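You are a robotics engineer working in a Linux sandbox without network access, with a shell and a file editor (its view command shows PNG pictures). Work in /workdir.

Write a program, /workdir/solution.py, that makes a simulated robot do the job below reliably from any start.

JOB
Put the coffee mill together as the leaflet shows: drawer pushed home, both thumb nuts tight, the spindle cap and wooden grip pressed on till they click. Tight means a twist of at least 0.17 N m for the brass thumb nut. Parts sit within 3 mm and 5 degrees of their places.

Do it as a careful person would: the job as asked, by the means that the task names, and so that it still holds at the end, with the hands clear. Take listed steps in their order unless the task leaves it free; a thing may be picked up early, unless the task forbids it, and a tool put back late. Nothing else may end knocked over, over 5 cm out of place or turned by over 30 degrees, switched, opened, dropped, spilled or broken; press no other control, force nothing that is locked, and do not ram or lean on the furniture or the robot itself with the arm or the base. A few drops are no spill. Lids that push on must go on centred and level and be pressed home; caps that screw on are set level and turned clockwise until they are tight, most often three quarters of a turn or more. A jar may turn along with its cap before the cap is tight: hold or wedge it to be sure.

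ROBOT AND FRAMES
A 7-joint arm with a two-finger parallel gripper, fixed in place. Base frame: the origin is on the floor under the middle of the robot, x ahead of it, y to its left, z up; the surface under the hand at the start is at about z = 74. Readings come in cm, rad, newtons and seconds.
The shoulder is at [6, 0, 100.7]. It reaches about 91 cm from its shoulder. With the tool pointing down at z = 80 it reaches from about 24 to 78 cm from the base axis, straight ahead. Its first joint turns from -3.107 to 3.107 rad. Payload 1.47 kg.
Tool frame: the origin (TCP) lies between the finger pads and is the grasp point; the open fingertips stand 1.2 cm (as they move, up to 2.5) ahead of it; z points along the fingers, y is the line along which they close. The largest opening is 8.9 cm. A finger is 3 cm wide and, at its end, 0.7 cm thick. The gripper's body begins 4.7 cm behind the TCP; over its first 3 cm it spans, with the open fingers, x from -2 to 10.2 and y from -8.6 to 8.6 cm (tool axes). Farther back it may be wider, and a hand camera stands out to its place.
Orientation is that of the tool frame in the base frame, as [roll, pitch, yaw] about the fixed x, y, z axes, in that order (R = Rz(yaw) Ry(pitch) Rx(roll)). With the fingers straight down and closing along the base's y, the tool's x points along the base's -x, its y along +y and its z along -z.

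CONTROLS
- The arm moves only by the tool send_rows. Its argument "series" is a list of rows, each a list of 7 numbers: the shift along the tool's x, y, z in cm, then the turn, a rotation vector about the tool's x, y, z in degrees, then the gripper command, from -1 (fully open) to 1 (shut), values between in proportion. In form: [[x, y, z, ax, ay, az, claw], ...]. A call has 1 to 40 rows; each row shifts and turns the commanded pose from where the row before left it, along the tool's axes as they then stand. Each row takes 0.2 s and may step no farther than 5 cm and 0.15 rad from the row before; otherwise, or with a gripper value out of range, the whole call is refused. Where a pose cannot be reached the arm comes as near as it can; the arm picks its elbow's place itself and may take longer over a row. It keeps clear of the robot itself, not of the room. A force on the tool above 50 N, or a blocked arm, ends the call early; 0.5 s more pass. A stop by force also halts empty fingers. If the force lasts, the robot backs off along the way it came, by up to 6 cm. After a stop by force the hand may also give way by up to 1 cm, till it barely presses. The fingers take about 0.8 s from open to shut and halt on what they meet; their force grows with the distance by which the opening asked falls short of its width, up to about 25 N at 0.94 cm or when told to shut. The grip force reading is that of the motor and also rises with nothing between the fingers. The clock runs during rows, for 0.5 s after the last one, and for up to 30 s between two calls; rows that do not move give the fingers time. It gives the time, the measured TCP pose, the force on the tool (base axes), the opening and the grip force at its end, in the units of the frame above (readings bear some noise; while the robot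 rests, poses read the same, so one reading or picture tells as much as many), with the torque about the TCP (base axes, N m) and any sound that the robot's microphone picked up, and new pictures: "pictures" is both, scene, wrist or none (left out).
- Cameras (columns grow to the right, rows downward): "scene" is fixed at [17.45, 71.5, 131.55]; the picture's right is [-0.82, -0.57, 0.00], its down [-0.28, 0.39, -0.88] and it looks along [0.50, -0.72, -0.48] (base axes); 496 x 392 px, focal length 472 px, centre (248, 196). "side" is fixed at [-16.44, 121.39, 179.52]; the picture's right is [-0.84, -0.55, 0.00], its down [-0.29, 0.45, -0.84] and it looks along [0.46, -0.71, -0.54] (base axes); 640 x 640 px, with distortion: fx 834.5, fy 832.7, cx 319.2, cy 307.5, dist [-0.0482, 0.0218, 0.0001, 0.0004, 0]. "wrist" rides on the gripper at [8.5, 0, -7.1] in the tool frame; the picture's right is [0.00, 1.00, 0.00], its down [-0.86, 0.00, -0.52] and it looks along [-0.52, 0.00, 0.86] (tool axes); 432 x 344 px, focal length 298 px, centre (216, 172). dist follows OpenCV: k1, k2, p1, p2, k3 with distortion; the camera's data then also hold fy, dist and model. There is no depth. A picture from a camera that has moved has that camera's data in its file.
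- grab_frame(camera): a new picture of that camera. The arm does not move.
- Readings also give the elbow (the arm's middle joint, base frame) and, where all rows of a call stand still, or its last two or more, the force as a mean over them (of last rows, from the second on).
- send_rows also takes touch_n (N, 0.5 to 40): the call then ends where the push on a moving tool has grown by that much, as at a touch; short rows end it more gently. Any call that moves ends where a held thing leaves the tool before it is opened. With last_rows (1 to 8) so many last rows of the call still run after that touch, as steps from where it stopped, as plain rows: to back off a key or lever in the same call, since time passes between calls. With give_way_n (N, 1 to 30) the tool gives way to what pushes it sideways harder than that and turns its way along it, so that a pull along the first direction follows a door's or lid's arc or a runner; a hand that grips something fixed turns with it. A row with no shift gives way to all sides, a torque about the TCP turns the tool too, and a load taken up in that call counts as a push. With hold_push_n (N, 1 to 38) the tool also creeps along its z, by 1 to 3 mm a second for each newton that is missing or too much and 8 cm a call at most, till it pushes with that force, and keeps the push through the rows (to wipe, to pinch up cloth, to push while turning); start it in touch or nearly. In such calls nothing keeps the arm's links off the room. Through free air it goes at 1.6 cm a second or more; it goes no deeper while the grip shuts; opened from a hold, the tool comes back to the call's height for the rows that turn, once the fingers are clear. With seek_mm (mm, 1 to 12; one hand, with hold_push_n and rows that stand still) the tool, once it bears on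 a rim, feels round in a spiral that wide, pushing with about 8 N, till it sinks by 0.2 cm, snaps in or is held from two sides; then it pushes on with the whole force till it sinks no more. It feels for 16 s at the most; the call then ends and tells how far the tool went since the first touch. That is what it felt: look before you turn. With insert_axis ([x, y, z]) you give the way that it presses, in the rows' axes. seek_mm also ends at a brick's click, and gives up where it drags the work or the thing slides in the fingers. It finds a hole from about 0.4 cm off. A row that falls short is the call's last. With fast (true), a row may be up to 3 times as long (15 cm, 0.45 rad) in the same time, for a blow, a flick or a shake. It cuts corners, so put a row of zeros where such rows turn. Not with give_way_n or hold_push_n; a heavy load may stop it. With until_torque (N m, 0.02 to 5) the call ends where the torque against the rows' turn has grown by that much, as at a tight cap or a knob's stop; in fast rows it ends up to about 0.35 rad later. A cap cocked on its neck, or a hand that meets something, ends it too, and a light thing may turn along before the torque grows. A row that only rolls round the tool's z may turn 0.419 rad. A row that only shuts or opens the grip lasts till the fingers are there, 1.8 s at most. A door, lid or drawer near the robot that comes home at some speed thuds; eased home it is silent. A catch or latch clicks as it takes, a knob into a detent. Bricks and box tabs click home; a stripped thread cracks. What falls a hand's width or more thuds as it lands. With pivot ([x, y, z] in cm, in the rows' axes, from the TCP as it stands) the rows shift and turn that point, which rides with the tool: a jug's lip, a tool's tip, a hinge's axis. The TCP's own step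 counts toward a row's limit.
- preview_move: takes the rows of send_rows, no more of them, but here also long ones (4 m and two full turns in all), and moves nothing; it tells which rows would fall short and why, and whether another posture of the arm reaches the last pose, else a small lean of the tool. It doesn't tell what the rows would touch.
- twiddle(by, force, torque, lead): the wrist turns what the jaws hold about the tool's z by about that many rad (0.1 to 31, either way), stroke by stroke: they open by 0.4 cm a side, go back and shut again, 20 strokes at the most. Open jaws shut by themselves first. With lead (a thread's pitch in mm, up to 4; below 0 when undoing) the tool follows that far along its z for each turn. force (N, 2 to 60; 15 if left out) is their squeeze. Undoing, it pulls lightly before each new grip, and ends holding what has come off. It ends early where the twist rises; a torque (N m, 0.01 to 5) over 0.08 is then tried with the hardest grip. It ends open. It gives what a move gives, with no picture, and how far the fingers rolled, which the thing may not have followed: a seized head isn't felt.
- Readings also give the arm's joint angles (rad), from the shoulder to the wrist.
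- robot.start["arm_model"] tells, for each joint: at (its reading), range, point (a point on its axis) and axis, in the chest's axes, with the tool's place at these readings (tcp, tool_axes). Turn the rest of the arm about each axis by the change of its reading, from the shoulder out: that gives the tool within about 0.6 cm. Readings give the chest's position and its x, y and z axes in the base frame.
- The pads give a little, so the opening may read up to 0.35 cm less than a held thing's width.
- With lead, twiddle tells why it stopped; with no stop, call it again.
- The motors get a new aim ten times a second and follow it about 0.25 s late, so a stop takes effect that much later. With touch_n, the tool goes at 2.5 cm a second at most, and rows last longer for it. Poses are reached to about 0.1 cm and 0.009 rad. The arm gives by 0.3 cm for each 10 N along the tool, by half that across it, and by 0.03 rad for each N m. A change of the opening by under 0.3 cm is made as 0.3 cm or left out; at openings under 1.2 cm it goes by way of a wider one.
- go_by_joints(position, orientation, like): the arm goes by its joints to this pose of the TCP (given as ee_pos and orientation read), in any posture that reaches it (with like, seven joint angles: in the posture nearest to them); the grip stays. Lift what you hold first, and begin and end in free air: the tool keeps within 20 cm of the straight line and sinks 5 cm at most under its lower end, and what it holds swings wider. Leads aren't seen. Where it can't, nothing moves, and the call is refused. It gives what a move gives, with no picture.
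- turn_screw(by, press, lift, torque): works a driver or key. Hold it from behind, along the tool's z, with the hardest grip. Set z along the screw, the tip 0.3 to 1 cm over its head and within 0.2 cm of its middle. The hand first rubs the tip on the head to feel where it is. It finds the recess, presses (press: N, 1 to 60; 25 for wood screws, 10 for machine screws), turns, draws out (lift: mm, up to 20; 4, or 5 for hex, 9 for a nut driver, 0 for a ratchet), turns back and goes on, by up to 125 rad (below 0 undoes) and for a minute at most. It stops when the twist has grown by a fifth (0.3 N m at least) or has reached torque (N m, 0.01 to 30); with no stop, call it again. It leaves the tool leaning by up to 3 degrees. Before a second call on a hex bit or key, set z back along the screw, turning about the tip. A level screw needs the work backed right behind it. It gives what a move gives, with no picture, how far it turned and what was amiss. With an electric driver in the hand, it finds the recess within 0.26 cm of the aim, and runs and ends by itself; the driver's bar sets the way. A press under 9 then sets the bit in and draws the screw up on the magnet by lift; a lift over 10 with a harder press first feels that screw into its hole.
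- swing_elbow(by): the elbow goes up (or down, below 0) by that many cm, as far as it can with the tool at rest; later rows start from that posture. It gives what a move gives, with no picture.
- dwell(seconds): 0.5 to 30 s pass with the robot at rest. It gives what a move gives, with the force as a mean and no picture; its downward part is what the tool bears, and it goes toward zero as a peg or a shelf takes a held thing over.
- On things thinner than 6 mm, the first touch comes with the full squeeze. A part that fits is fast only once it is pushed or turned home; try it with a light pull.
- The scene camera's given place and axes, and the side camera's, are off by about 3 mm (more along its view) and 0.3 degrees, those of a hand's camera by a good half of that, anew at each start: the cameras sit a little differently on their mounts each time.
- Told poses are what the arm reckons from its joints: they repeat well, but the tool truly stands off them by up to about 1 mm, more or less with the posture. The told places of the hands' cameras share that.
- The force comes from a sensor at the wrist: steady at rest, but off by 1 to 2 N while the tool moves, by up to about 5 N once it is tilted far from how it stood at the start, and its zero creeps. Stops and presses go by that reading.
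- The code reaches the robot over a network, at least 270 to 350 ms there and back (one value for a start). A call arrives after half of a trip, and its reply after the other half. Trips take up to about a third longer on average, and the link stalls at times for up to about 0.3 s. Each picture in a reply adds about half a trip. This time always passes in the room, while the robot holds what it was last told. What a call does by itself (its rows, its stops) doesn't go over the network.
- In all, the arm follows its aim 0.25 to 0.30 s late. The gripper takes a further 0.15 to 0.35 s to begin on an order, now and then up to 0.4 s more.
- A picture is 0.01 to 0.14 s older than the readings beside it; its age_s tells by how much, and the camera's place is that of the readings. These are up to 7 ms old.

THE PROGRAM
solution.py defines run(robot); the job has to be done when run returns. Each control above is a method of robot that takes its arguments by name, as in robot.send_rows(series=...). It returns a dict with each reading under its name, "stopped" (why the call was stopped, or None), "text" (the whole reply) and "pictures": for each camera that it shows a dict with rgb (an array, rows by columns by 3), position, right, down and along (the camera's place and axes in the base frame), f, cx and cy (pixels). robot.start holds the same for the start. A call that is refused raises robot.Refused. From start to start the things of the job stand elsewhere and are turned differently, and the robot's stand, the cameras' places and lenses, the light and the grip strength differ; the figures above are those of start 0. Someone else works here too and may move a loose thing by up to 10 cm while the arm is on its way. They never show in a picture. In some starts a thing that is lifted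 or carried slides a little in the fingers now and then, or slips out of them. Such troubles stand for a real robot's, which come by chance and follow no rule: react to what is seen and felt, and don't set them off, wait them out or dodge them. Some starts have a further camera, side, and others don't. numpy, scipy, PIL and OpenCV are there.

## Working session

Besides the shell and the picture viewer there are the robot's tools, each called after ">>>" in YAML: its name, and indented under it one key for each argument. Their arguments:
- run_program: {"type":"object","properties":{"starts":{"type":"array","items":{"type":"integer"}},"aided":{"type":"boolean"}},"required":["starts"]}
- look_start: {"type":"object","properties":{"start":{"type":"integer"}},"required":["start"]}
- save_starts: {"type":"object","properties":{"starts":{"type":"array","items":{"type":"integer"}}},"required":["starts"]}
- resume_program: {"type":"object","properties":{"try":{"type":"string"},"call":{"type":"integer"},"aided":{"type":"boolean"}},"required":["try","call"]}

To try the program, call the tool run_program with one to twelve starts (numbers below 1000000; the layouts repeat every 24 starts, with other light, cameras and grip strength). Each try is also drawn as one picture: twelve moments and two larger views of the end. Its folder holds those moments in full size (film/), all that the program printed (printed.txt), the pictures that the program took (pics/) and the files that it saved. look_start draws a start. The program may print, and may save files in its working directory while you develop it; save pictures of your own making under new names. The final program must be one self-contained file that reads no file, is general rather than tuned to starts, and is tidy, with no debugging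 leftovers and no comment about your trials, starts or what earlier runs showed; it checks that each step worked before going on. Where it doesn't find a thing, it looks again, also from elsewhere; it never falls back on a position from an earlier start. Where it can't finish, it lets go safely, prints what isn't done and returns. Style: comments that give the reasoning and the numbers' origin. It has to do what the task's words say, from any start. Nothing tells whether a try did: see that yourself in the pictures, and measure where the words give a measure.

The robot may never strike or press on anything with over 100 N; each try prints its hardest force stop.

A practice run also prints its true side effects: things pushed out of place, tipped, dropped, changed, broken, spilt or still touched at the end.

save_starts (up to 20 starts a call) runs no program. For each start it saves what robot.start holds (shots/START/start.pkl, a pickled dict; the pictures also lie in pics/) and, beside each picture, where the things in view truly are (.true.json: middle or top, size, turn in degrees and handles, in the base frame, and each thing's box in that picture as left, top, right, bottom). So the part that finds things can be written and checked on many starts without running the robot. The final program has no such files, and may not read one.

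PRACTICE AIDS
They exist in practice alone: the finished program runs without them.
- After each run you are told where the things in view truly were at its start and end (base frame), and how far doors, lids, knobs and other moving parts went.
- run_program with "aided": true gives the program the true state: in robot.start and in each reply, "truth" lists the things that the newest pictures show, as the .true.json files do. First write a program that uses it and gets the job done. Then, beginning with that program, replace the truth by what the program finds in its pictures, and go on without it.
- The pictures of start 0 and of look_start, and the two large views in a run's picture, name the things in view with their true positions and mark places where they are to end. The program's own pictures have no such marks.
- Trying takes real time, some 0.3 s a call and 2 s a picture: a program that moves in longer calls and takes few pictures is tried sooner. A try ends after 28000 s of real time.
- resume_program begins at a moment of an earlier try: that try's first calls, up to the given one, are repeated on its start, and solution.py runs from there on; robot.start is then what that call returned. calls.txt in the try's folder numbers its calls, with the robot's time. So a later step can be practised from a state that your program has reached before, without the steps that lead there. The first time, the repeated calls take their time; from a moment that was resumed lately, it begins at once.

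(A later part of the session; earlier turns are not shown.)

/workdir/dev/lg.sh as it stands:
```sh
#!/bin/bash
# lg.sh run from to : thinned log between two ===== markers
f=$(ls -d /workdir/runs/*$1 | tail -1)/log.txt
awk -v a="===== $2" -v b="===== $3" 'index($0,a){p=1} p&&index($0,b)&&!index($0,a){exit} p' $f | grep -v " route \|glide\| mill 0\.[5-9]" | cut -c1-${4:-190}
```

```bash
cd /workdir; for s in 145 146 144 156; do echo "--- $s"; bash dev/lg.sh 034_start$s lid wheel 170 | grep -v "confirm\|take \|grip \|true mill"; done
```

```text
--- 145
1637.0 #859 ===== lid cpu 104
1642.8 #863       true hopper lid [67.3, -21.2, 75.9] tilt 0 yaw -90.0 mine-true [-0.07  0.    0.14] tilt 0.9
1642.8 #863 plan lid 0.8 (0.4, 1, 0)
1650.9 #866       true hopper lid [67.3, -21.2, 75.9] tilt 0 yaw -90.0 mine-true [-0.07 -0.02  0.12] tilt 0.8
1660.5 #871 gauge lid [0.61, 0.49, 0.46, 0.13, 0.29] [ 0.02  0.01 -0.01] [ 0.04 -0.37 -0.15] 1.4
1660.5 #871       true hopper lid [67.3, -21.3, 79.0] tilt 0 yaw -90.0 mine-true [-0.04 -0.01  0.  ] tilt 0.4
1666.0 #874 gauge lid [0.47, 0.24, 0.27, 0.35, -0.09] [-0.    0.05 -0.05] [-0.23 -0.68 -0.04] 1.4
1666.0 #874       true hopper lid [59.9, -1.2, 92.5] tilt 0 yaw -88.0 mine-true [-0.14  0.    0.04] tilt 0.7
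1666.0 #874 guide hopper [0.55] [ 0.15  0.08 19.05] [-0.  0.  0.]
1666.0 #874       true hopper lid [59.9, -1.2, 92.5] tilt 0 yaw -88.0 mine-true [-0.14  0.    0.04] tilt 0.7
1666.0 #874       true bean hopper [56.2, -1.3, 85.5] tilt 0 yaw -83.0 mine-true [-0.08 -0.09  0.02] tilt 0.0
1671.9 #876 gate 15.2 0 14.48 [ 0.6  0.4 -0.1] [-0.    0.17]
1673.6 #877 stall? 14.18 14.2 [0.2 0.1 0. ]
1673.6 #878 gauge lid [0.49, 0.17, 0.17, 0.18, 0.25] [ 0.   -0.02 -0.01] [ 0.73 -1.27  0.66] 1.4
1673.6 #878       true hopper lid [59.8, -1.4, 89.4] tilt 0 yaw -88.0 mine-true [-0.14  0.07 -0.03] tilt 1.7
1673.6 #878 guide hopper [0.46] [ 0.25  0.07 19.05] [0. 0. 0.]
1673.6 #878       true hopper lid [59.8, -1.4, 89.4] tilt 0 yaw -88.0 mine-true [-0.14  0.07 -0.03] tilt 1.7
1673.6 #878       true bean hopper [56.2, -1.3, 85.5] tilt 0 yaw -83.0 mine-true [-0.13 -0.16  0.02] tilt 0.0
1680.7 #881 gate 13.6 0 13.31 [0.  0.4 0.7] [ 0.02 -0.04]
1684.6 #883 stall? 13.29 13.25 [ 0.5 -0.2  0.9]
1684.6 #883 lowered 13.29 13.25 [ 0.5 -0.2  0.9]
1696.3 #891 guide hopper [0.67] [ 0.16  0.13 19.05] [-0.  0.  0.]
1696.3 #891 examine lid [0.73, 0.48] short 0.34 aside 0.27 askew 3.3
1696.3 #891       true hopper lid [59.5, -1.4, 88.5] tilt 3 yaw -88.0 mine-true [-0.09 -0.13  0.15] tilt 3.3
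1696.3 #891 TROUBLE the lid is 0.3 cm short of its seat
1707.2 #899       true hopper lid [59.5, -1.4, 88.5] tilt 3 yaw -88.0 mine-true [-0.07 -0.1   0.08] tilt 4.0
1707.2 #899 plan lid 1.0 (0.4, 4, 0)
1713.3 #902       true hopper lid [59.5, -1.4, 88.5] tilt 3 yaw -88.0 mine-true [-0.07 -0.09  0.09] tilt 4.0
1723.1 #907 gauge lid [0.46, 0.23, 0.33, 0.24, 0.36] [-0.01  0.08  0.01] [-1.07  1.18 -0.66] 1.4
1723.1 #907       true hopper lid [59.5, -1.5, 91.5] tilt 3 yaw -88.0 mine-true [-0.05  0.05  0.11] tilt 3.9
1725.1 #909 gauge lid [0.49, 0.25, 0.3, 0.33, 0.37] [ 0.   -0.02 -0.  ] [0.38 0.21 0.25] 1.4
1725.1 #909       true hopper lid [59.9, -1.4, 92.6] tilt 1 yaw -89.0 mine-true [-0.04  0.06  0.07] tilt 0.2
1725.1 #909 guide hopper [0.64] [ 0.14  0.09 19.05] [-0.  0.  0.]
1725.1 #909       true hopper lid [59.9, -1.4, 92.6] tilt 1 yaw -89.0 mine-true [-0.04  0.06  0.07] tilt 0.2
1725.1 #909       true bean hopper [56.2, -1.4, 85.5] tilt 0 yaw -83.0 mine-true [-0.05  0.    0.02] tilt 0.0
1731.2 #911 gate 15.2 0 14.5 [ 0.5  0.3 -0.1] [0.03 0.29]
1732.8 #912 stall? 14.2 14.2 [ 0.5  0.3 -0.2]
1732.8 #913 gauge lid [0.48, 0.3, 0.36, 0.21, 0.35] [ 0.   -0.04 -0.03] [ 0.74 -1.49  0.94] 1.4
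1732.8 #913       true hopper lid [59.9, -1.4, 89.3] tilt 1 yaw -89.0 mine-true [-0.11  0.01  0.03] tilt 1.2
1732.8 #913 guide hopper [0.41] [ 0.25  0.07 19.05] [-0.  0.  0.]
1732.8 #913       true hopper lid [59.9, -1.4, 89.3] tilt 1 yaw -89.0 mine-true [-0.11  0.01  0.03] tilt 1.2
1732.8 #913       true bean hopper [56.2, -1.4, 85.5] tilt 0 yaw -83.0 mine-true [-0.06 -0.08  0.02] tilt 0.0
1739.7 #916 gate 13.6 0 13.37 [-0.3  0.8  1. ] [ 0.03 -0.02]
1743.4 #918 stall? 13.36 13.25 [-0.4  0.7  0.9]
1743.4 #918 lowered 13.36 13.25 [-0.4  0.7  0.9]
1754.6 #926 guide hopper [0.64] [ 0.17  0.12 19.05] [-0.  0.  0.]
1754.6 #926 examine lid [0.71, 0.71] short 0.32 aside 0.29 askew 3.3
1754.6 #926       true hopper lid [59.5, -1.4, 88.5] tilt 3 yaw -87.0 mine-true [-0.05 -0.14  0.12] tilt 3.3
1754.6 #926 TROUBLE the lid is 0.3 cm short of its seat
1765.5 #934       true hopper lid [59.5, -1.4, 88.5] tilt 3 yaw -87.0 mine-true [-0.01 -0.11  0.08] tilt 4.2
1765.5 #934 plan lid 1.0 (0.4, 4, 0)
1771.4 #937       true hopper lid [59.5, -1.4, 88.5] tilt 3 yaw -87.0 mine-true [-0.01 -0.12  0.1 ] tilt 4.2
1781.1 #942 gauge lid [0.46, 0.16, 0.31, 0.39, 0.16] [-0.04  0.07  0.04] [-0.07  0.5   1.45] 1.4
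1781.1 #942       true hopper lid [59.5, -1.6, 91.6] tilt 3 yaw -89.0 mine-true [-0.    0.11  0.08] tilt 3.9
1783.1 #944 gauge lid [0.5, 0.32, 0.17, 0.36, 0.38] [-0.    0.03  0.  ] [-0.16  0.3  -0.33] 1.4
1783.1 #944       true hopper lid [59.9, -1.4, 92.5] tilt 0 yaw -89.0 mine-true [-0.06  0.03  0.15] tilt 0.3
1783.1 #944 guide hopper [0.55] [ 0.15  0.09 19.05] [-0.  0.  0.]
1783.1 #944       true hopper lid [59.9, -1.4, 92.5] tilt 0 yaw -89.0 mine-true [-0.06  0.03  0.15] tilt 0.3
1783.1 #944       true bean hopper [56.2, -1.4, 85.5] tilt 0 yaw -83.0 mine-true [-0.05 -0.01  0.02] tilt 0.0
1789.3 #946 gate 15.2 0 14.5 [0.4 0.1 0. ] [0.03 0.27]
1790.9 #947 stall? 14.26 14.2 [0.5 0.3 0. ]
1790.9 #948 gauge lid [0.49, 0.37, 0.16, 0.19, 0.21] [ 0.   -0.05 -0.02] [ 0.27 -1.26  0.71] 1.4
1790.9 #948       true hopper lid [59.8, -1.4, 89.3] tilt 0 yaw -89.0 mine-true [-0.03 -0.02  0.15] tilt 1.2
1790.9 #948 guide hopper [0.46] [ 0.15  0.05 19.05] [-0.  0.  0.]
1790.9 #948       true hopper lid [59.8, -1.4, 89.3] tilt 0 yaw -89.0 mine-true [-0.03 -0.02  0.15] tilt 1.2
1790.9 #948       true bean hopper [56.2, -1.4, 85.5] tilt 0 yaw -83.0 mine-true [-0.1   0.    0.02] tilt 0.0
1798.3 #951 gate 13.6 0 13.25 [0.5 0.2 0.5] [0.03 0.02]
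1802.0 #953 stall? 13.24 13.25 [0.2 0.5 0.6]
1802.0 #953 lowered 13.24 13.25 [0.2 0.5 0.6]
1813.2 #961 guide hopper [0.63] [ 0.15  0.12 19.05] [-0.  0.  0.]
1813.2 #961 examine lid [0.7, 0.7] short 0.05 aside 0.18 askew 0.4
1813.2 #961       true hopper lid [59.5, -1.4, 88.4] tilt 0 yaw -89.0 mine-true [-0.1  -0.06  0.11] tilt 0.3
1813.2 #961 ===== lid cpu 116
1819.2 #965       true hopper lid [75.1, -21.2, 75.9] tilt 0 yaw -90.0 mine-true [-0.1   0.04  0.05] tilt 1.0
1819.2 #965 plan lid 4.8 (1.5, 16, 15)
1824.3 #968       true hopper lid [75.1, -21.2, 75.9] tilt 0 yaw -90.0 mine-true [-0.11  0.04  0.07] tilt 1.1
1834.1 #973 gauge lid [0.42, 0.39, 0.53, 0.53, 0.54] [0.   0.04 0.11] [0.   1.42 0.07] 1.4
1834.1 #973       true hopper lid [75.1, -21.2, 79.0] tilt 0 yaw -90.0 mine-true [-0.16  0.04  0.1 ] tilt 0.6
1841.9 #977 gauge lid [0.59, 0.12, 0.46, 0.46, 0.47] [-0.    0.02  0.02] [-0.31  0.8  -0.39] 1.4
1841.9 #977       true hopper lid [52.4, -1.5, 92.4] tilt 1 yaw 92.0 mine-true [0.19 0.   0.2 ] tilt 0.7
1841.9 #977 guide hopper [0.84] [ 0.13  0.11 19.05] [-0.  0.  0.]
1841.9 #977       true hopper lid [52.4, -1.5, 92.4] tilt 1 yaw 92.0 mine-true [0.19 0.   0.2 ] tilt 0.7
1841.9 #977       true bean hopper [56.2, -1.4, 85.5] tilt 0 yaw -83.0 mine-true [-0.01  0.02  0.02] tilt 0.0
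1848.2 #979 gate 15.2 0 14.49 [ 0.3  0.4 -0.2] [0.01 0.23]
1849.6 #980 stall? 14.13 14.2 [ 0.2  0.4 -0.1]
1849.6 #981 gauge lid [0.43, 0.2, 0.15, 0.11, 0.13] [-0.    0.07  0.01] [-0.24  0.27  0.27] 1.4
1849.6 #981       true hopper lid [52.5, -1.5, 89.2] tilt 1 yaw 92.0 mine-true [0.15 0.01 0.15] tilt 0.6
1849.6 #981       true hopper lid [52.5, -1.5, 89.2] tilt 1 yaw 92.0 mine-true [0.15 0.01 0.15] tilt 0.6
1849.6 #981       true bean hopper [56.2, -1.4, 85.5] tilt 0 yaw -83.0 mine-true [-0.1  -0.01  0.02] tilt 0.0
1856.4 #984 gate 13.6 0 13.34 [0.8 0.7 0.5] [ 0.03 -0.08]
1860.0 #986 stall? 13.34 13.25 [1.  1.1 0.8]
1860.0 #986 lowered 13.34 13.25 [1.  1.1 0.8]
1871.8 #994 guide hopper [0.45] [ 0.23 -0.06 19.05] [-0.  0.  0.]
1871.8 #994 examine lid [0.7, 0.7] short -0.06 aside 0.03 askew 0.7
1871.8 #994       true hopper lid [52.7, -1.6, 88.4] tilt 0 yaw 92.0 mine-true [-0.06 -0.07  0.01] tilt 0.6
--- 146
1971.5 #1010 ===== lid cpu 67
1977.6 #1014       true hopper lid [72.3, -26.2, 75.9] tilt 0 yaw -90.0 mine-true [-0.07 -0.07  0.12] tilt 1.8
1977.6 #1014 plan lid 1.1 (0.4, 2, 0)
1985.7 #1017       true hopper lid [72.3, -26.2, 75.9] tilt 0 yaw -90.0 mine-true [-0.06 -0.07  0.11] tilt 1.2
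1995.3 #1022 gauge lid [0.66, 0.47, 0.47, 0.25, 0.17] [ 0.04  0.07 -0.03] [ 0.71 -0.49  0.3 ] 1.4
1995.3 #1022       true hopper lid [72.3, -26.2, 79.0] tilt 0 yaw -90.0 mine-true [-0.06 -0.06 -0.03] tilt 0.5
2000.1 #1025 gauge lid [0.56, 0.31, 0.15, 0.44, 0.22] [ 0.    0.01 -0.03] [ 0.72 -0.59  0.62] 1.4
2000.1 #1025       true hopper lid [59.4, -6.3, 92.5] tilt 1 yaw -90.0 mine-true [-0.12 -0.1  -0.06] tilt 0.8
2000.1 #1025 guide hopper [0.62] [ 0.06 -0.08 19.02] [ 0. -0. -0.]
2000.1 #1025       true hopper lid [59.4, -6.3, 92.5] tilt 1 yaw -90.0 mine-true [-0.12 -0.1  -0.06] tilt 0.8
2000.1 #1025       true bean hopper [55.8, -6.2, 85.5] tilt 0 yaw -132.0 mine-true [-0.02 -0.04 -0.02] tilt 0.0
2006.9 #1027 gate 15.2 0 14.49 [ 0.5  0.6 -0.4] [0.09 0.31]
2008.4 #1028 stall? 14.25 14.2 [ 0.4  0.5 -0.4]
2008.4 #1029 gauge lid [0.58, 0.18, 0.26, 0.41, 0.46] [-0.    0.03 -0.02] [-0.38 -1.17 -0.25] 1.4
2008.4 #1029       true hopper lid [59.5, -6.3, 89.4] tilt 1 yaw -89.0 mine-true [-0.05 -0.07 -0.03] tilt 1.6
2008.4 #1029 guide hopper [0.54] [ 0.05 -0.12 19.02] [ 0. -0. -0.]
2008.4 #1029       true hopper lid [59.5, -6.3, 89.4] tilt 1 yaw -89.0 mine-true [-0.05 -0.07 -0.03] tilt 1.6
2008.4 #1029       true bean hopper [55.8, -6.2, 85.5] tilt 0 yaw -132.0 mine-true [-0.02 -0.01 -0.02] tilt 0.0
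2015.2 #1032 gate 13.6 0 13.46 [-0.2  0.7  0.6] [0.09 0.16]
2016.4 #1034 gauge lid [0.59, 0.11, 0.44, 0.26, 0.45] [0.07 0.   0.  ] [-1.69  0.96 -0.62] 1.4
2016.4 #1034       true hopper lid [59.3, -6.3, 89.3] tilt 2 yaw -89.0 mine-true [-0.02 -0.06  0.13] tilt 2.1
2016.4 #1034 guide hopper [0.49] [ 0.06 -0.12 19.02] [-0. -0. -0.]
2016.4 #1034       true hopper lid [59.3, -6.3, 89.3] tilt 2 yaw -89.0 mine-true [-0.02 -0.06  0.13] tilt 2.1
2016.4 #1034       true bean hopper [55.8, -6.2, 85.5] tilt 0 yaw -132.0 mine-true [-0.01 -0.02 -0.02] tilt 0.0
2023.3 #1037 gate 13.6 1 13.31 [0.9 0.5 0.5] [-0.04  0.08]
2027.1 #1039 stall? 13.31 13.25 [1.  0.6 0.2]
2027.1 #1039 lowered 13.31 13.25 [1.  0.6 0.2]
2038.2 #1047 guide hopper [0.69] [ 0.09 -0.08 19.02] [-0. -0.  0.]
2038.2 #1047 examine lid [0.68, 0.69] short -0.03 aside 0.15 askew 1.0
2038.2 #1047       true hopper lid [59.2, -6.2, 88.4] tilt 0 yaw -90.0 mine-true [-0.04 -0.17  0.03] tilt 1.0
2038.2 #1047 ===== lid cpu 72
2044.7 #1051       true hopper lid [80.1, -26.2, 75.9] tilt 0 yaw -90.0 mine-true [-0.12 -0.03  0.15] tilt 0.6
2044.7 #1051 plan lid 6.7 (2.0, 15, 15)
2048.9 #1054       true hopper lid [80.1, -26.2, 75.9] tilt 0 yaw -90.0 mine-true [-0.12 -0.02  0.14] tilt 0.4
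2058.2 #1059 gauge lid [0.71, 0.58, 0.52, 0.58, 0.59] [ 0.   -0.07  0.01] [-0.05  0.49 -0.15] 1.4
2058.2 #1059       true hopper lid [80.1, -26.2, 79.0] tilt 0 yaw -90.0 mine-true [-0.12 -0.06  0.05] tilt 0.4
2065.7 #1063 gauge lid [0.58, 0.45, 0.17, 0.45, 0.46] [0.   0.02 0.02] [-0.6   1.55 -0.35] 1.4
2065.7 #1063       true hopper lid [52.1, -6.3, 92.4] tilt 0 yaw 90.0 mine-true [ 0.07 -0.08  0.14] tilt 1.6
2065.7 #1063 guide hopper [0.87] [ 0.07 -0.11 19.02] [-0. -0.  0.]
2065.7 #1063       true hopper lid [52.1, -6.3, 92.4] tilt 0 yaw 90.0 mine-true [ 0.07 -0.08  0.14] tilt 1.6
2065.7 #1063       true bean hopper [55.8, -6.2, 85.5] tilt 0 yaw -132.0 mine-true [-0.03 -0.04 -0.02] tilt 0.0
2071.5 #1065 gate 15.2 0 14.52 [ 0.2  0.4 -0.3] [0.06 0.28]
2073.2 #1066 stall? 14.22 14.2 [ 0.4  0.5 -0.4]
2073.2 #1067 gauge lid [0.6, 0.17, 0.48, 0.08, 0.13] [0.   0.11 0.02] [-1.43 -0.3  -0.93] 1.4
2073.2 #1067       true hopper lid [52.0, -6.3, 89.3] tilt 2 yaw 90.0 mine-true [0.12 0.05 0.08] tilt 1.6
2073.2 #1067       true hopper lid [52.0, -6.3, 89.3] tilt 2 yaw 90.0 mine-true [0.12 0.05 0.08] tilt 1.6
2073.2 #1067       true bean hopper [55.8, -6.2, 85.5] tilt 0 yaw -132.0 mine-true [-0.03 -0.04 -0.02] tilt 0.0
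2078.9 #1070 gate 13.6 0 13.7 [0.4 0.6 0.3] [-0.01 -0.03]
2080.2 #1072 gauge lid [0.39, 0.21, 0.27, 0.3, 0.33] [ 0.03 -0.1  -0.  ] [-0.92 -1.96 -0.67] 1.4
2080.2 #1072       true hopper lid [52.3, -6.4, 89.3] tilt 1 yaw 88.0 mine-true [ 0.11 -0.08  0.04] tilt 2.1
2080.2 #1072       true hopper lid [52.3, -6.4, 89.3] tilt 1 yaw 88.0 mine-true [ 0.11 -0.08  0.04] tilt 2.1
2080.2 #1072       true bean hopper [55.8, -6.2, 85.5] tilt 0 yaw -132.0 mine-true [-0.03 -0.02 -0.02] tilt 0.0
2095.7 #1079 gate 13.6 1 13.53 [0.5 0.7 0.3] [0.01 0.04]
2110.6 #1086 gate 13.6 1 13.46 [0.3 0.4 0.4] [ 0.04 -0.12]
2125.3 #1093 gate 13.6 1 13.57 [0.3 0.6 0.4] [0.04 0.17]
2140.4 #1100 gate 13.6 1 13.47 [0.4 1.  0.7] [ 0.16 -0.08]
2154.9 #1107 gate 13.6 1 13.57 [0.3 0.7 0.5] [-0.2   0.14]
2169.5 #1114 gate 13.6 1 13.55 [0.2 0.7 0.4] [0.21 0.14]
2184.6 #1121 gate 13.6 1 13.38 [0.6 1.1 1.1] [-0.13 -0.11]
2188.0 #1123 stall? 13.42 13.25 [0.5 1.  0.8]
2188.0 #1123 lowered 13.42 13.25 [0.5 1.  0.8]
2199.3 #1131 guide hopper [0.53] [-0.02 -0.06 19.02] [-0. -0.  0.]
2199.3 #1131 examine lid [0.35, 0.19] short 0.12 aside 0.27 askew 1.5
2199.3 #1131       true hopper lid [52.3, -6.5, 88.6] tilt 7 yaw 86.0 mine-true [ 0.12 -0.02 -0.06] tilt 0.6
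2207.5 #1135 guide hopper [0.52] [-0.04 -0.09 19.02] [-0. -0.  0.]
2207.5 #1135 examine lid [0.44, 0.43] short 0.04 aside 0.41 askew 4.7
2207.5 #1135       true hopper lid [52.3, -6.5, 88.6] tilt 7 yaw 86.0 mine-true [ 0.08 -0.11  0.01] tilt 4.7
2207.5 #1135 TROUBLE the lid is not in line with its place
2222.8 #1144       true hopper lid [52.3, -6.5, 88.6] tilt 7 yaw 86.0 mine-true [-0.1  -0.11 -0.04] tilt 9.4
2222.8 #1144 plan lid 1.0 (0.4, 9, 0)
2229.8 #1148       true hopper lid [52.3, -6.5, 88.6] tilt 7 yaw 86.0 mine-true [-0.1  -0.1  -0.01] tilt 8.3
2239.2 #1153 gauge lid [0.48, 0.22, 0.35, 0.35, 0.37] [-0.    0.04  0.  ] [0.79 0.62 0.37] 1.4
2239.2 #1153       true hopper lid [52.3, -6.6, 91.8] tilt 8 yaw 86.0 mine-true [-0.09 -0.09  0.02] tilt 7.3
2241.2 #1155 gauge lid [0.51, 0.23, 0.38, 0.38, 0.39] [ 0.   -0.01  0.  ] [ 0.21 -0.26  0.08] 1.4
2241.2 #1155       true hopper lid [52.2, -6.2, 92.5] tilt 1 yaw 91.0 mine-true [-0.05 -0.12 -0.01] tilt 0.5
2241.2 #1155 guide hopper [0.62] [-0.04 -0.05 19.02] [-0. -0.  0.]
2241.2 #1155       true hopper lid [52.2, -6.2, 92.5] tilt 1 yaw 91.0 mine-true [-0.05 -0.12 -0.01] tilt 0.5
2241.2 #1155       true bean hopper [55.8, -6.1, 85.5] tilt 0 yaw -132.0 mine-true [ 0.04 -0.03 -0.02] tilt 0.0
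2247.0 #1157 gate 15.2 0 14.48 [ 0.3  0.6 -0.1] [0.02 0.22]
2248.7 #1158 stall? 14.16 14.2 [ 0.1  0.6 -0.2]
2248.7 #1159 gauge lid [0.48, 0.22, 0.32, 0.36, 0.36] [ 0.    0.01 -0.02] [-0.29 -0.68 -0.23] 1.4
2248.7 #1159       true hopper lid [52.3, -6.2, 89.3] tilt 1 yaw 91.0 mine-true [-0.05 -0.04  0.02] tilt 0.7
2248.7 #1159       true hopper lid [52.3, -6.2, 89.3] tilt 1 yaw 91.0 mine-true [-0.05 -0.04  0.02] tilt 0.7
2248.7 #1159       true bean hopper [55.8, -6.1, 85.5] tilt 0 yaw -132.0 mine-true [ 0.05 -0.01 -0.02] tilt 0.0
2255.5 #1162 gate 13.6 0 13.17 [ 0.6 -0.1  2.9] [-0.04 -0.04]
2256.6 #1163 stall? 13.17 13.25 [-0.1 -0.2  4.8]
2256.6 #1163 lowered 13.17 13.25 [-0.1 -0.2  4.8]
2267.9 #1171 guide hopper [0.62] [-0.07 -0.12 19.02] [-0. -0.  0.]
2267.9 #1171 examine lid [0.7, 0.69] short -0.06 aside 0.17 askew 2.4
2267.9 #1171       true hopper lid [52.6, -6.2, 88.4] tilt 0 yaw 91.0 mine-true [-0.05 -0.05  0.09] tilt 2.4
--- 144
1303.5 #656 ===== lid cpu 63
1309.8 #660       true hopper lid [69.4, -27.5, 75.9] tilt 0 yaw 104.0 mine-true [ 0.01 -0.07  0.09] tilt 2.8
1309.8 #660 plan lid 2.2 (0.6, 3, 0)
1321.4 #663       true hopper lid [69.4, -27.5, 75.9] tilt 0 yaw 104.0 mine-true [-0.01 -0.08  0.11] tilt 0.6
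1331.0 #668 gauge lid [0.69, 0.34, 0.22, 0.54, 0.55] [ 0.05 -0.05  0.03] [ 0.55  1.06 -0.32] 1.4
1331.0 #668       true hopper lid [69.4, -27.6, 79.0] tilt 0 yaw 104.0 mine-true [ 0.05 -0.05  0.07] tilt 1.6
1337.4 #671 gauge lid [0.51, 0.01, 0.38, 0.39, 0.16] [-0.   -0.02 -0.13] [ 0.67 -2.68  0.85] 1.4
1337.4 #671       true hopper lid [59.7, -11.0, 92.5] tilt 2 yaw -91.0 mine-true [-0.06  0.02 -0.12] tilt 2.6
1337.4 #671 guide hopper [0.61] [ 0.09  0.14 19.03] [-0.  0.  0.]
1337.4 #671       true hopper lid [59.7, -11.0, 92.5] tilt 2 yaw -91.0 mine-true [-0.06  0.02 -0.12] tilt 2.6
1337.4 #671       true bean hopper [56.1, -10.9, 85.5] tilt 0 yaw -112.0 mine-true [ 0.02 -0.02 -0.02] tilt 0.0
1343.4 #673 gate 15.2 0 14.52 [-1.1  0.5 -0.8] [0.01 0.28]
1345.2 #674 stall? 14.19 14.2 [-1.   0.4 -0.9]
1345.2 #675 gauge lid [0.5, 0.37, 0.2, 0.18, 0.38] [ 0.   -0.01  0.  ] [ 0.22 -0.23  0.26] 1.4
1345.2 #675       true hopper lid [59.9, -11.0, 89.4] tilt 2 yaw -90.0 mine-true [-0.12  0.   -0.05] tilt 0.2
1345.2 #675 guide hopper [0.51] [ 0.13  0.15 19.03] [-0. -0. -0.]
1345.2 #675       true hopper lid [59.9, -11.0, 89.4] tilt 2 yaw -90.0 mine-true [-0.12  0.   -0.05] tilt 0.2
1345.2 #675       true bean hopper [56.1, -10.9, 85.5] tilt 0 yaw -112.0 mine-true [ 0.01 -0.06 -0.02] tilt 0.0
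1354.0 #679 gate 13.6 0 13.41 [-1.2  0.7  0.2] [0.04 0.06]
1357.8 #681 stall? 13.41 13.25 [-1.5  0.6  0.3]
1357.8 #681 lowered 13.41 13.25 [-1.5  0.6  0.3]
1369.2 #689 guide hopper [0.67] [ 0.07  0.15 19.03] [-0.  0.  0.]
1369.2 #689 examine lid [0.67, 0.67] short 0.17 aside 0.32 askew 2.6
1369.2 #689       true hopper lid [59.6, -11.1, 88.6] tilt 3 yaw -90.0 mine-true [-0.06 -0.08  0.08] tilt 2.6
1369.2 #689 ===== lid cpu 68
1376.1 #693       true hopper lid [80.1, -31.2, 75.9] tilt 0 yaw -90.0 mine-true [-0.05 -0.02  0.08] tilt 1.4
1376.1 #693 plan lid 9.0 (2.5, 31, 30)
1381.4 #696       true hopper lid [80.1, -31.2, 75.9] tilt 0 yaw -90.0 mine-true [-0.05 -0.02  0.08] tilt 1.2
1391.0 #701 gauge lid [0.6, 0.48, 0.39, 0.27, 0.49] [ 0.01 -0.    0.02] [ 0.16 -0.06  0.05] 1.4
1391.0 #701       true hopper lid [80.1, -31.3, 79.0] tilt 0 yaw -90.0 mine-true [-0.13 -0.05  0.  ] tilt 0.9
1399.0 #705 gauge lid [0.65, 0.52, 0.52, 0.26, 0.53] [0.   0.05 0.04] [-1.68  0.65 -1.23] 1.4
1399.0 #705       true hopper lid [52.5, -10.8, 92.5] tilt 1 yaw 89.0 mine-true [0.02 0.   0.04] tilt 1.2
1399.0 #705 guide hopper [0.93] [ 0.05  0.17 19.03] [0. 0. 0.]
1399.0 #705       true hopper lid [52.5, -10.8, 92.5] tilt 1 yaw 89.0 mine-true [0.02 0.   0.04] tilt 1.2
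1399.0 #705       true bean hopper [56.1, -10.8, 85.5] tilt 0 yaw -113.0 mine-true [ 0.03 -0.08 -0.02] tilt 0.0
1405.0 #707 gate 15.2 0 14.5 [-0.7  0.8 -1. ] [0.05 0.32]
1406.7 #708 stall? 14.18 14.2 [-0.7  0.6 -0.9]
1406.7 #709 gauge lid [0.5, 0.05, 0.32, 0.36, 0.38] [-0.   -0.04  0.01] [ 0.73 -0.23  0.48] 1.4
1406.7 #709       true hopper lid [52.4, -10.8, 89.3] tilt 1 yaw 88.0 mine-true [ 0.05 -0.05  0.04] tilt 0.2
1406.7 #709       true hopper lid [52.4, -10.8, 89.3] tilt 1 yaw 88.0 mine-true [ 0.05 -0.05  0.04] tilt 0.2
1406.7 #709       true bean hopper [56.1, -10.8, 85.5] tilt 0 yaw -113.0 mine-true [ 0.03 -0.1  -0.02] tilt 0.0
1414.0 #712 gate 13.6 0 13.27 [-0.9  0.8 -0.3] [-0.03  0.04]
1417.3 #714 stall? 13.27 13.25 [-0.9  0.9 -0.2]
1417.3 #714 lowered 13.27 13.25 [-0.9  0.9 -0.2]
1432.1 #723 guide hopper [0.63] [ 0.24  0.25 19.03] [-0.  0.  0.]
1432.1 #723 examine lid [0.67, 0.62] short -0.13 aside 0.16 askew 1.6
1432.1 #723       true hopper lid [52.7, -10.9, 88.4] tilt 0 yaw 89.0 mine-true [ 0.03  0.   -0.04] tilt 1.6
--- 156
1410.3 #713 ===== lid cpu 100
1416.3 #717       true hopper lid [67.3, -36.2, 75.9] tilt 0 yaw -90.0 mine-true [-0.04 -0.07 -0.02] tilt 1.2
1416.3 #717 plan lid 1.6 (0.4, 1, 0)
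1426.2 #720       true hopper lid [67.3, -36.2, 75.9] tilt 0 yaw -90.0 mine-true [-0.06 -0.09  0.02] tilt 0.9
1435.8 #725 gauge lid [0.65, 0.43, 0.42, 0.31, 0.22] [ 0.02  0.03 -0.01] [ 0.24 -1.25  0.65] 1.4
1435.8 #725       true hopper lid [67.3, -36.3, 79.0] tilt 0 yaw -90.0 mine-true [-0.09 -0.06 -0.09] tilt 0.6
1441.9 #729 gauge lid [0.56, 0.37, 0.19, 0.36, 0.44] [-0.    0.02  0.  ] [0.19 0.17 0.2 ] 1.4
1441.9 #729       true hopper lid [59.4, -15.8, 92.6] tilt 1 yaw -85.0 mine-true [-0.12 -0.06 -0.03] tilt 0.2
1441.9 #729 guide hopper [0.67] [ 0.04 -0.1  19.05] [-0. -0.  0.]
1441.9 #729       true hopper lid [59.4, -15.8, 92.6] tilt 1 yaw -85.0 mine-true [-0.12 -0.06 -0.03] tilt 0.2
1441.9 #729       true bean hopper [55.6, -16.0, 85.5] tilt 0 yaw -108.0 mine-true [ 0.09 -0.1   0.  ] tilt 0.0
1448.7 #731 gate 15.2 0 14.53 [-1.6 -0.4 -0.2] [0.   0.25]
1450.2 #732 stall? 14.21 14.2 [-1.4 -0.4 -0.2]
1450.2 #733 gauge lid [0.55, 0.2, 0.42, 0.43, 0.36] [ 0.   -0.02 -0.03] [ 0.35 -0.99  0.36] 1.4
1450.2 #733       true hopper lid [59.4, -15.8, 89.5] tilt 1 yaw -85.0 mine-true [-0.12 -0.13 -0.14] tilt 1.0
1450.2 #733 guide hopper [0.55] [ 0.11 -0.11 19.05] [ 0. -0.  0.]
1450.2 #733       true hopper lid [59.4, -15.8, 89.5] tilt 1 yaw -85.0 mine-true [-0.12 -0.13 -0.14] tilt 1.0
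1450.2 #733       true bean hopper [55.6, -16.0, 85.5] tilt 0 yaw -108.0 mine-true [ 0.08 -0.17  0.  ] tilt 0.0
1457.5 #736 gate 13.6 0 13.35 [-1.4 -0.1  0.9] [-0.02  0.05]
1465.3 #740 stall? 13.34 13.25 [-1.9 -0.2  0.8]
1465.3 #740 lowered 13.34 13.25 [-1.9 -0.2  0.8]
1476.0 #748 guide hopper [0.69] [ 0.07 -0.1  19.05] [ 0.  0. -0.]
1476.0 #748 examine lid [0.77, 0.77] short 0.15 aside 0.28 askew 3.3
1476.0 #748       true hopper lid [59.1, -15.9, 88.6] tilt 3 yaw -85.0 mine-true [ 0.   -0.22  0.11] tilt 3.3
1476.0 #748 ===== lid cpu 105
1482.3 #752       true hopper lid [73.8, -32.3, 75.9] tilt 0 yaw 90.0 mine-true [-0.02 -0.11  0.12] tilt 1.5
1482.3 #752 plan lid 4.5 (3.0, 14, 15)
1490.2 #755       true hopper lid [73.8, -32.3, 75.9] tilt 0 yaw 90.0 mine-true [-0.01 -0.11  0.14] tilt 2.3
1499.9 #760 gauge lid [0.66, 0.49, 0.5, 0.5, 0.52] [-0.04  0.05  0.02] [-0.7   3.75 -0.67] 1.4
1499.9 #760       true hopper lid [73.8, -32.2, 79.0] tilt 0 yaw 90.0 mine-true [ 0.03 -0.11  0.13] tilt 2.0
1505.8 #764 gauge lid [0.7, 0.56, 0.57, 0.57, 0.58] [-0.   -0.01 -0.04] [ 0.28 -0.49  0.43] 1.4
1505.8 #764       true hopper lid [52.0, -16.4, 92.4] tilt 2 yaw 93.0 mine-true [-0.   -0.02  0.12] tilt 0.6
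1505.8 #764       true hopper lid [52.0, -16.4, 92.4] tilt 2 yaw 93.0 mine-true [-0.   -0.02  0.12] tilt 0.6
1505.8 #764       true bean hopper [55.7, -16.0, 85.5] tilt 0 yaw -107.0 mine-true [-0.06 -0.14  0.  ] tilt 0.0
1511.8 #766 gate 15.2 0 14.48 [-1.2 -0.3 -0.2] [-0.01  0.24]
1513.5 #767 stall? 14.14 14.2 [-1.1 -0.1 -0.2]
1513.5 #768 gauge lid [0.49, 0.35, 0.36, 0.35, 0.37] [ 0.   -0.01 -0.06] [-0.05 -1.64 -0.02] 1.4
1513.5 #768       true hopper lid [52.0, -16.4, 89.2] tilt 2 yaw 94.0 mine-true [-0.02 -0.07  0.07] tilt 1.9
1513.5 #768       true hopper lid [52.0, -16.4, 89.2] tilt 2 yaw 94.0 mine-true [-0.02 -0.07  0.07] tilt 1.9
1513.5 #768       true bean hopper [55.7, -16.0, 85.5] tilt 0 yaw -107.0 mine-true [-0.07 -0.16  0.  ] tilt 0.0
1521.0 #771 gate 13.6 0 13.21 [-1.4  0.5  0.7] [0.   0.02]
1524.7 #773 stall? 13.21 13.25 [-1.4  0.2  0.7]
1524.7 #773 lowered 13.21 13.25 [-1.4  0.2  0.7]
1536.5 #781 guide hopper [0.46] [ 0.02 -0.21 19.05] [0. 0. 0.]
1536.5 #781 examine lid [0.73, 0.73] short -0.04 aside 0.15 askew 1.5
1536.5 #781       true hopper lid [52.2, -16.4, 88.4] tilt 0 yaw 94.0 mine-true [ 0.03 -0.04  0.07] tilt 1.5
```

```bash
cd /workdir; cat dev/t_ex.py; grep -h -A1 "examine bush\|examine spindle" runs/034_start145/log.txt runs/034_start150/log.txt | cut -c1-170; bash dev/lg.sh 034_start146 bush nut 150 | grep -v "confirm\|take \|grip \|true mill" | head -75
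```

```text
import sys,re,glob,collections
res=collections.defaultdict(list)
for f in sorted(glob.glob(f'/workdir/runs/{sys.argv[1]}*/log.txt')):
    L=open(f).read().split('\n')
    for i,l in enumerate(L):
        m=re.search(r'#(\d+) examine (\w+) \[(.*)\] short (\S+) aside (\S+) askew (\S+)',l)
        if m:
            t=re.search(r'mine-true \[(.*?)\]',L[i+1]); e=max(abs(float(k)) for k in t.group(1).split()) if t else -1
            res[m.group(2)].append((max(map(float,m.group(3).split(','))),float(m.group(4)),float(m.group(5)),float(m.group(6)),e,f.split('start')[1][:-8]+':'+m.group(1)))
for n,v in res.items():
    v.sort(); print(n,' | '.join('%.2f s%.2f a%.2f k%.0f%s'%(*x[:4],(' E%.1f '%x[4]+x[5]) if x[4]>.3 else (' '+x[5] if x[0]<.42 or x[2]>.3 or x[3]>5 else '')) for x in v[:int(sys.argv[2])]))
 650.0 #370 examine spindle [0.52, 0.34] short 0.03 aside 0.02 askew 0.1
 650.0 #370       true mill spindle [56.1, -1.2, 86.6] tilt 0 yaw -106.0 mine-true [-0.1  -0.06  0.11] tilt 0.1
--
1103.7 #609 examine bush [0.61, 0.61] short 0.23 aside 0.07 askew 3.8
1103.7 #609       true bearing bush [56.0, -1.3, 88.5] tilt 0 yaw 66.0 mine-true [-0.03  0.02  0.13] tilt 3.8
--
1220.6 #665 examine bush [0.77, 0.77] short 0.10 aside 0.10 askew 0.4
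1220.6 #665       true bearing bush [56.1, -1.3, 88.5] tilt 0 yaw 142.0 mine-true [-0.15  0.07 -0.  ] tilt 0.4
--
 689.4 #341 examine spindle [0.48, 0.52] short 0.22 aside 0.04 askew 0.1
 689.4 #341       true mill spindle [56.0, -16.7, 86.6] tilt 0 yaw -114.0 mine-true [-0.14  0.05  0.3 ] tilt 0.1
--
 764.1 #380 examine spindle [0.51, 0.51] short 0.18 aside 0.03 askew 0.5
 764.1 #380       true mill spindle [56.0, -16.7, 86.6] tilt 0 yaw -115.0 mine-true [-0.11  0.04  0.26] tilt 0.5
--
1468.1 #748 examine bush [0.64, 0.64] short 0.13 aside 0.06 askew 3.4
1468.1 #748       true bearing bush [55.9, -16.8, 88.5] tilt 0 yaw -55.0 mine-true [-0.01  0.    0.05] tilt 3.4
 821.8 #441 ===== bush cpu 53
 827.8 #445       true bearing bush [59.8, 32.2, 75.5] tilt 0 yaw 39.0 mine-true [-0.02 -0.08  0.01] tilt 1.7
 827.8 #445 plan bush 3.0 (1.2, 2, 0)
 833.4 #448       true bearing bush [59.8, 32.2, 75.5] tilt 0 yaw 39.0 mine-true [-0.02 -0.08  0.01] tilt 1.8
 842.7 #453 gauge bush [0.74, 0.1, 0.61, 0.61, 0.62] [-0.04  0.07  0.01] [ 1.84  2.18 -0.03] 2.39
 842.7 #453       true bearing bush [59.8, 32.2, 78.6] tilt 1 yaw 38.0 mine-true [-0.09 -0.11 -0.05] tilt 1.7
 846.7 #456 gauge bush [0.67, 0.54, 0.54, 0.55, 0.22] [ 0.   -0.01  0.01] [ 0.98 -0.05 -0.06] 2.39
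 846.7 #456       true bearing bush [55.9, -6.2, 96.3] tilt 2 yaw 17.0 mine-true [-0.06 -0.07 -0.04] tilt 0.5
 846.7 #456 guide spindle [0.58 0.55] [-0.05  0.   19.02] [ 0.28  0.29 -0.01]
 846.7 #456       true bearing bush [55.9, -6.2, 96.3] tilt 2 yaw 17.0 mine-true [-0.06 -0.07 -0.04] tilt 0.5
 852.5 #458 gate 19.3 0 18.65 [ 0.4  0.  -0.4] [-0.08  0.01]
 857.5 #460 stall? 15.1 15.1 [ 0.4  0.1 -0.3]
 857.5 #461 gauge bush [0.5] [0.   0.01 0.01] [-0.21  0.28  0.01] 2.39
 857.5 #461       true bearing bush [56.0, -6.0, 89.9] tilt 2 yaw 17.0 mine-true [-0.12 -0.09 -0.04] tilt 0.4
 857.5 #461 guide bridge [0.68] [-0.05 -0.1  18.94] [0. 0. 0.]
 857.5 #461       true bearing bush [56.0, -6.0, 89.9] tilt 2 yaw 17.0 mine-true [-0.12 -0.09 -0.04] tilt 0.4
 857.5 #461       true iron bridge [55.9, -6.0, 88.1] tilt 0 yaw 91.0 mine-true [-0.11 -0.11 -0.06] tilt 0.0
 863.5 #464 gate 14.5 0 14.48 [ 0.5 -0.3  0.4] [-0.08  0.  ]
 864.9 #466 gauge bush [0.49] [ 0.02  0.01 -0.  ] [-0.27 -0.51 -0.  ] 2.39
 864.9 #466       true bearing bush [55.7, -6.0, 89.8] tilt 3 yaw 17.0 mine-true [-0.01 -0.06 -0.  ] tilt 0.8
 864.9 #466 guide bridge [0.71] [-0.04 -0.09 18.94] [0. 0. 0.]
 864.9 #466       true bearing bush [55.7, -6.0, 89.8] tilt 3 yaw 17.0 mine-true [-0.01 -0.06 -0.  ] tilt 0.8
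 864.9 #466       true iron bridge [55.9, -6.0, 88.1] tilt 0 yaw 91.0 mine-true [-0.08 -0.1  -0.06] tilt 0.0
 879.2 #472 gate 14.5 1 14.54 [0.1 0.  0.3] [-0.03 -0.07]
 894.0 #479 gate 14.5 1 14.52 [ 0.4 -0.1  0.3] [0.02 0.16]
 908.6 #486 gate 14.5 1 14.52 [0.6 0.1 0.4] [ 0.02 -0.19]
 925.0 #494 gate 14.5 1 14.46 [0.9 0.3 0.3] [-0.14  0.06]
 939.8 #501 gate 14.5 1 14.51 [0.1 0.3 0.4] [ 0.14 -0.13]
 954.8 #508 gate 14.5 1 14.48 [0.8 0.4 0.2] [-0.09 -0.07]
 969.9 #515 gate 14.5 1 14.53 [0.1 0.1 0.4] [ 0.15 -0.01]
 971.1 #517 gauge bush [0.47] [-0.06 -0.01  0.  ] [-0.62 -0.23  0.  ] 2.37
 971.1 #517       true bearing bush [55.8, -6.3, 89.8] tilt 3 yaw 15.0 mine-true [-0.11 -0.08 -0.06] tilt 1.0
 971.1 #517 guide bridge [0.69] [ 0.04 -0.07 18.94] [0. 0. 0.]
 971.1 #517       true bearing bush [55.8, -6.3, 89.8] tilt 3 yaw 15.0 mine-true [-0.11 -0.08 -0.06] tilt 1.0
 971.1 #517       true iron bridge [55.9, -6.1, 88.1] tilt 0 yaw 91.0 mine-true [-0.06 -0.08 -0.06] tilt 0.0
 985.5 #523 gate 14.5 1 14.49 [ 0.2 -0.1  0.5] [0.1  0.32]
1000.5 #530 gate 14.5 1 14.48 [0.5 0.3 0.1] [-0.04 -0.36]
1015.6 #537 gate 14.5 1 14.49 [0.3 0.1 0.3] [-0.2   0.18]
1030.8 #544 gate 14.5 1 14.46 [0.5 0.1 0.3] [ 0.24 -0.24]
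1045.7 #551 gate 14.5 1 14.46 [0.7 0.  0.4] [-0.17 -0.26]
1060.9 #558 gate 14.5 1 14.45 [-0.1  0.1  0.5] [0.25 0.18]
1076.1 #565 gate 14.5 1 14.47 [0.5 0.1 0.2] [-0.33 -0.03]
1077.4 #567 gauge bush [0.53] [-0.01  0.02 -0.  ] [-0.54  0.76  0.08] 2.37
1077.4 #567       true bearing bush [55.8, -5.9, 89.9] tilt 2 yaw 15.0 mine-true [-0.13 -0.07 -0.06] tilt 0.9
1077.4 #567 guide bridge [0.74] [ 0.04  0.02 18.94] [0. 0. 0.]
1077.4 #567       true bearing bush [55.8, -5.9, 89.9] tilt 2 yaw 15.0 mine-true [-0.13 -0.07 -0.06] tilt 0.9
1077.4 #567       true iron bridge [56.0, -6.1, 88.1] tilt 0 yaw 91.0 mine-true [-0.1  -0.11 -0.06] tilt 0.0
1091.7 #573 gate 14.5 1 14.5 [0.2 0.1 0.4] [ 0.28 -0.1 ]
1095.7 #574 TROUBLE the bush does not go into its place
1095.7 #574 put_down bush [ 40.   -16.    74.73] 0 0 0.2
1100.3 #578 gauge bush [0.68, 0.15, 0.55, 0.55, 0.56] [-0.01 -0.01  0.  ] [-0.34  0.58  0.02] 2.37
1100.3 #578       true bearing bush [40.0, -16.1, 78.8] tilt 1 yaw -15.0 mine-true [-0.07 -0.01 -0.12] tilt 0.8
1131.7 #597       true bearing bush [40.1, -16.1, 74.7] tilt 0 yaw -16.0 mine-true [-0.06 -0.11  0.01] tilt 2.2
1131.7 #597 plan bush 3.1 (1.2, 2, 0)
1136.7 #600       true bearing bush [40.1, -16.1, 74.7] tilt 0 yaw -16.0 mine-true [-0.06 -0.11  0.01] tilt 2.6
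1146.0 #605 gauge bush [0.7, 0.55, 0.56, 0.56, 0.57] [ 0.02  0.04 -0.  ] [ 2.18 -1.45  0.02] 2.37
1146.0 #605       true bearing bush [40.1, -16.3, 77.8] tilt 0 yaw -15.0 mine-true [-0.1  -0.01 -0.08] tilt 2.2
1152.1 #609 gauge bush [0.69, 0.56, 0.15, 0.55, 0.56] [-0.    0.02  0.04] [-0.96  1.04 -0.04] 2.37
1152.1 #609       true bearing bush [55.9, -6.2, 96.3] tilt 2 yaw 10.0 mine-true [-0.1  -0.12 -0.03] tilt 1.7
1152.1 #609 guide spindle [0.23 0.56] [ 0.55 -0.17 18.99] [ 0.61  2.51 -0.01]
1152.1 #609       true bearing bush [55.9, -6.2, 96.3] tilt 2 yaw 10.0 mine-true [-0.1  -0.12 -0.03] tilt 1.7
1158.7 #611 gate 19.3 0 18.62 [ 0.8  0.2 -0.3] [-0.1   0.03]
1163.7 #613 stall? 15.07 15.1 [ 0.8  0.5 -0.1]
1163.7 #614 gauge bush [0.55] [-0.    0.02  0.  ] [-1.06  1.11  0.04] 2.37
1163.7 #614       true bearing bush [55.8, -6.5, 89.8] tilt 2 yaw 10.0 mine-true [-0.03 -0.07  0.01] tilt 1.6
1163.7 #614 guide bridge [0.7] [ 0.09  0.04 18.94] [0. 0. 0.]
1163.7 #614       true bearing bush [55.8, -6.5, 89.8] tilt 2 yaw 10.0 mine-true [-0.03 -0.07  0.01] tilt 1.6
1163.7 #614       true iron bridge [56.0, -6.2, 88.1] tilt 0 yaw 90.0 mine-true [-0.07 -0.04 -0.06] tilt 0.0
1169.9 #617 gate 14.5 0 14.44 [ 0.7  0.3 -0.4] [-0.07  0.07]
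1171.1 #619 gauge bush [0.51] [ 0.09 -0.01  0.  ] [ 0.64  1.82 -0.01] 2.37
1171.1 #619       true bearing bush [55.9, -6.2, 89.8] tilt 3 yaw 10.0 mine-true [ 0.11 -0.06  0.06] tilt 1.7
1171.1 #619 guide bridge [0.71] [ 0.09  0.02 18.94] [0. 0. 0.]
1171.1 #619       true bearing bush [55.9, -6.2, 89.8] tilt 3 yaw 10.0 mine-true [ 0.11 -0.06  0.06] tilt 1.7
1171.1 #619       true iron bridge [56.0, -6.2, 88.1] tilt 0 yaw 90.0 mine-true [-0.1  -0.05 -0.06] tilt 0.0
1185.0 #625 gate 14.5 1 14.56 [1.4 0.9 0.2] [-0.08 -0.07]
```

```bash
cd /workdir; sed -n '/^MILL/,$p' src/c_shapes.py | head -120
```

```text
MILL = Shape(
    Solid(box(-8.8, 8.8, -8.25, 7.75), (0, 1.15)),
    Solid([(-7.8, -6.5), (-4.8, -6.5), (-4.8, 5.3), (4.8, 5.3), (4.8, -6.5), (7.8, -6.5),
           (7.8, 6.5), (-7.8, 6.5)], (1.15, 5.4)),
    Solid(box(-7.8, 7.8, -6.5, 6.5), (5.4, 9.0), holes=[arc(2.6)]),
    Solid(tube(2.3, 4.3, 9.3, 9.0)),
    Solid([(1.7, 5.5), (2.9, 5.5), (2.9, 9.1), (2.3, 9.1), (2.3, 7.8), (1.7, 7.8)], dark=True),
    Solid(tube(0.52, 0.82, 7.6, 6.0)),
    Solid(BOLT, at=shift(STUD)), Solid(BOLT, at=shift(-STUD)))
DRAWER = Shape(
    Solid(box(-4.62, 4.62, 0, 11.3), (0, 0.4)),
    Solid([(-4.62, 0), (-4.14, 0), (-4.14, 10.82), (4.14, 10.82), (4.14, 0), (4.62, 0),
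           (4.62, 11.3), (-4.62, 11.3)], (0.4, 4.0)),
    Solid(box(-5.4, 5.4, -1, 0), (0.05, 4.8)),
    Solid([(0, 0), (0.5, 0), (0.5, 1.2), (1.0, 1.2), (1.0, 2.0), (0.6, 2.2), (0, 2.2)],
          at=shift(0, -1, 2.4) @ turn(X, 90)))
BURR = lathe(*tube(1.52, 2.1, 2.6))
SPINDLE = Shape(
    Solid([(0, 0), (0.4, 0), (0.4, 1.45), (1.0, 1.45), (1.3, 1.8), (0.9, 4.35), (0.4, 4.35), (0.4, 10.4),
           (0.3, 10.4), (0.3, 13.15), (0.2, 13.3), (0, 13.3)]),
    Solid(arc(0.4, start=30, end=330, count=6), (10.4, 12.0)))
SPINDLE_END = lathe((0, 9), (0.38, 9), (0.38, 12), (0.3, 12), (0.3, 13.15), (0.2, 13.3), (0, 13.3))
SPRING = lathe(*tube(0.54, 0.82, 1.95))
COLLAR = lathe(*tube(0.46, 1.1, 0.8))
PILLAR = lathe(*tube(0.37, 0.8, 4.7))
HOPPER = lathe((2.15, 0), (2.65, 0), (2.65, 1.1), (3.4, 1.35), (4.15, 1.8), (4.8, 2.4), (5.28, 3.2), (5.57, 4.22),
               (5.22, 4.22), (4.85, 3.2), (4.4, 2.5), (3.8, 1.9), (3.1, 1.45), (2.15, 1.12))
BRIDGE = Shape(Solid(box(-8, 8, -1.1, 1.1), (0, 0.8), holes=[arc(0.73), arc(0.38, STUD), arc(0.38, -STUD)]))
BUSH = lathe((0.42, 0), (0.65, 0), (0.65, 0.8), (1.2, 0.8), (1.2, 1.5), (0.42, 1.5))
NUT = lathe((0.33, 0), (0.7, 0), (0.7, 0.4), (1.22, 0.4), (1.22, 1.4), (0.33, 1.4))
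KNOB = 3.35                     # from the middle of a lid's round edge to its knob
LID = Shape(
    Solid(arc(5.55, 0, 0, 12.3, 167.7, 24), (0.35, 0.72)),
    Solid(arc(5.1, 0, 0, 15, 165, 24), (0, 0.35)),
    Solid([(0, 0.7), (0.72, 0.7), (0.72, 2.0), (0.45, 2.27), (0, 2.27)], at=shift(0, KNOB)))
WHEEL = lathe(*tube(0.5, 2.0, 0.8))
WASHER = lathe(*tube(0.5, 1.4, 0.4))
THROW = 8.5                     # from the crank's hub to its pin
CRANK_END = Shape(Solid([(0, 0), (0.8, 0), (0.8, 1.3), (0.32, 1.3), (0.32, 3.05), (0.2, 3.2), (0, 3.2)], at=shift(THROW)))
CRANK = Shape(Solid(tube(0.38, 1.2, 1.36)), Solid(box(1.0, THROW - 0.5, -0.57, 0.57), (0.55, 1.2)), *CRANK_END.solids)
CAP = lathe((0.33, 0), (0.9, 0), (0.9, 1.2), (0.68, 1.5), (0.36, 1.73), (0, 1.8), (0, 1.2), (0.33, 1.2))
GRIP = lathe((0.36, 0), (0.95, 0), (0.95, 1.55), (1.38, 2.2), (1.42, 2.8), (1.38, 3.4), (1.0, 3.9), (0.6, 4.0),
             (0, 4.0), (0, 2.4), (0.36, 2.4))

# The parts are laid out on two green boards; the left one has pegs, pedestals
# and two rails.  Green on green shows no edges to speak of.
BOARD = 0.8
SLAB = Solid(np.concatenate([arc(0.8, x * 14.7, y * 12.7, a, a + 90, 5) for x, y, a in
                             ((1, 1, 0), (-1, 1, 90), (-1, -1, 180), (1, -1, 270))]), (0, BOARD))
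LEFT_BOARD = Shape(
    SLAB, Solid(tube(0.45, 0.95, 2.2), at=shift(6, -10.5), dark=True),
    post(-0.5, -6.5, 0.7, 1.4, dark=True), post(-7, -8, 1.0, 1.4, dark=True),
    *(post(x, y, 0.32, 1.9, dark=True) for x, y in ((-0.5, 10.5), (-0.5, 5), (-0.5, -1), (-6.5, -1), (-0.5, -6.5), (-7, -8))),
    *(Solid(box(-14.6, -10.4, y - 0.4, y + 0.4), (0, 1.6), dark=True) for y in (-3.5, 3.5)))
RIGHT_BOARD = Shape(SLAB, post(-11.5, 9, 0.8, 1.5, dark=True), post(-11.5, 9, 0.32, 1.85, dark=True))
# The leaflet is an A3 sheet that leans back at 60 degrees on a stand behind the right board.
LEAFLET = Shape(Solid([(-0.2, 0), (18.5, 0), (15.6, 27.2)], (-21.2, 21.2), at=turn(X, 90)))
```

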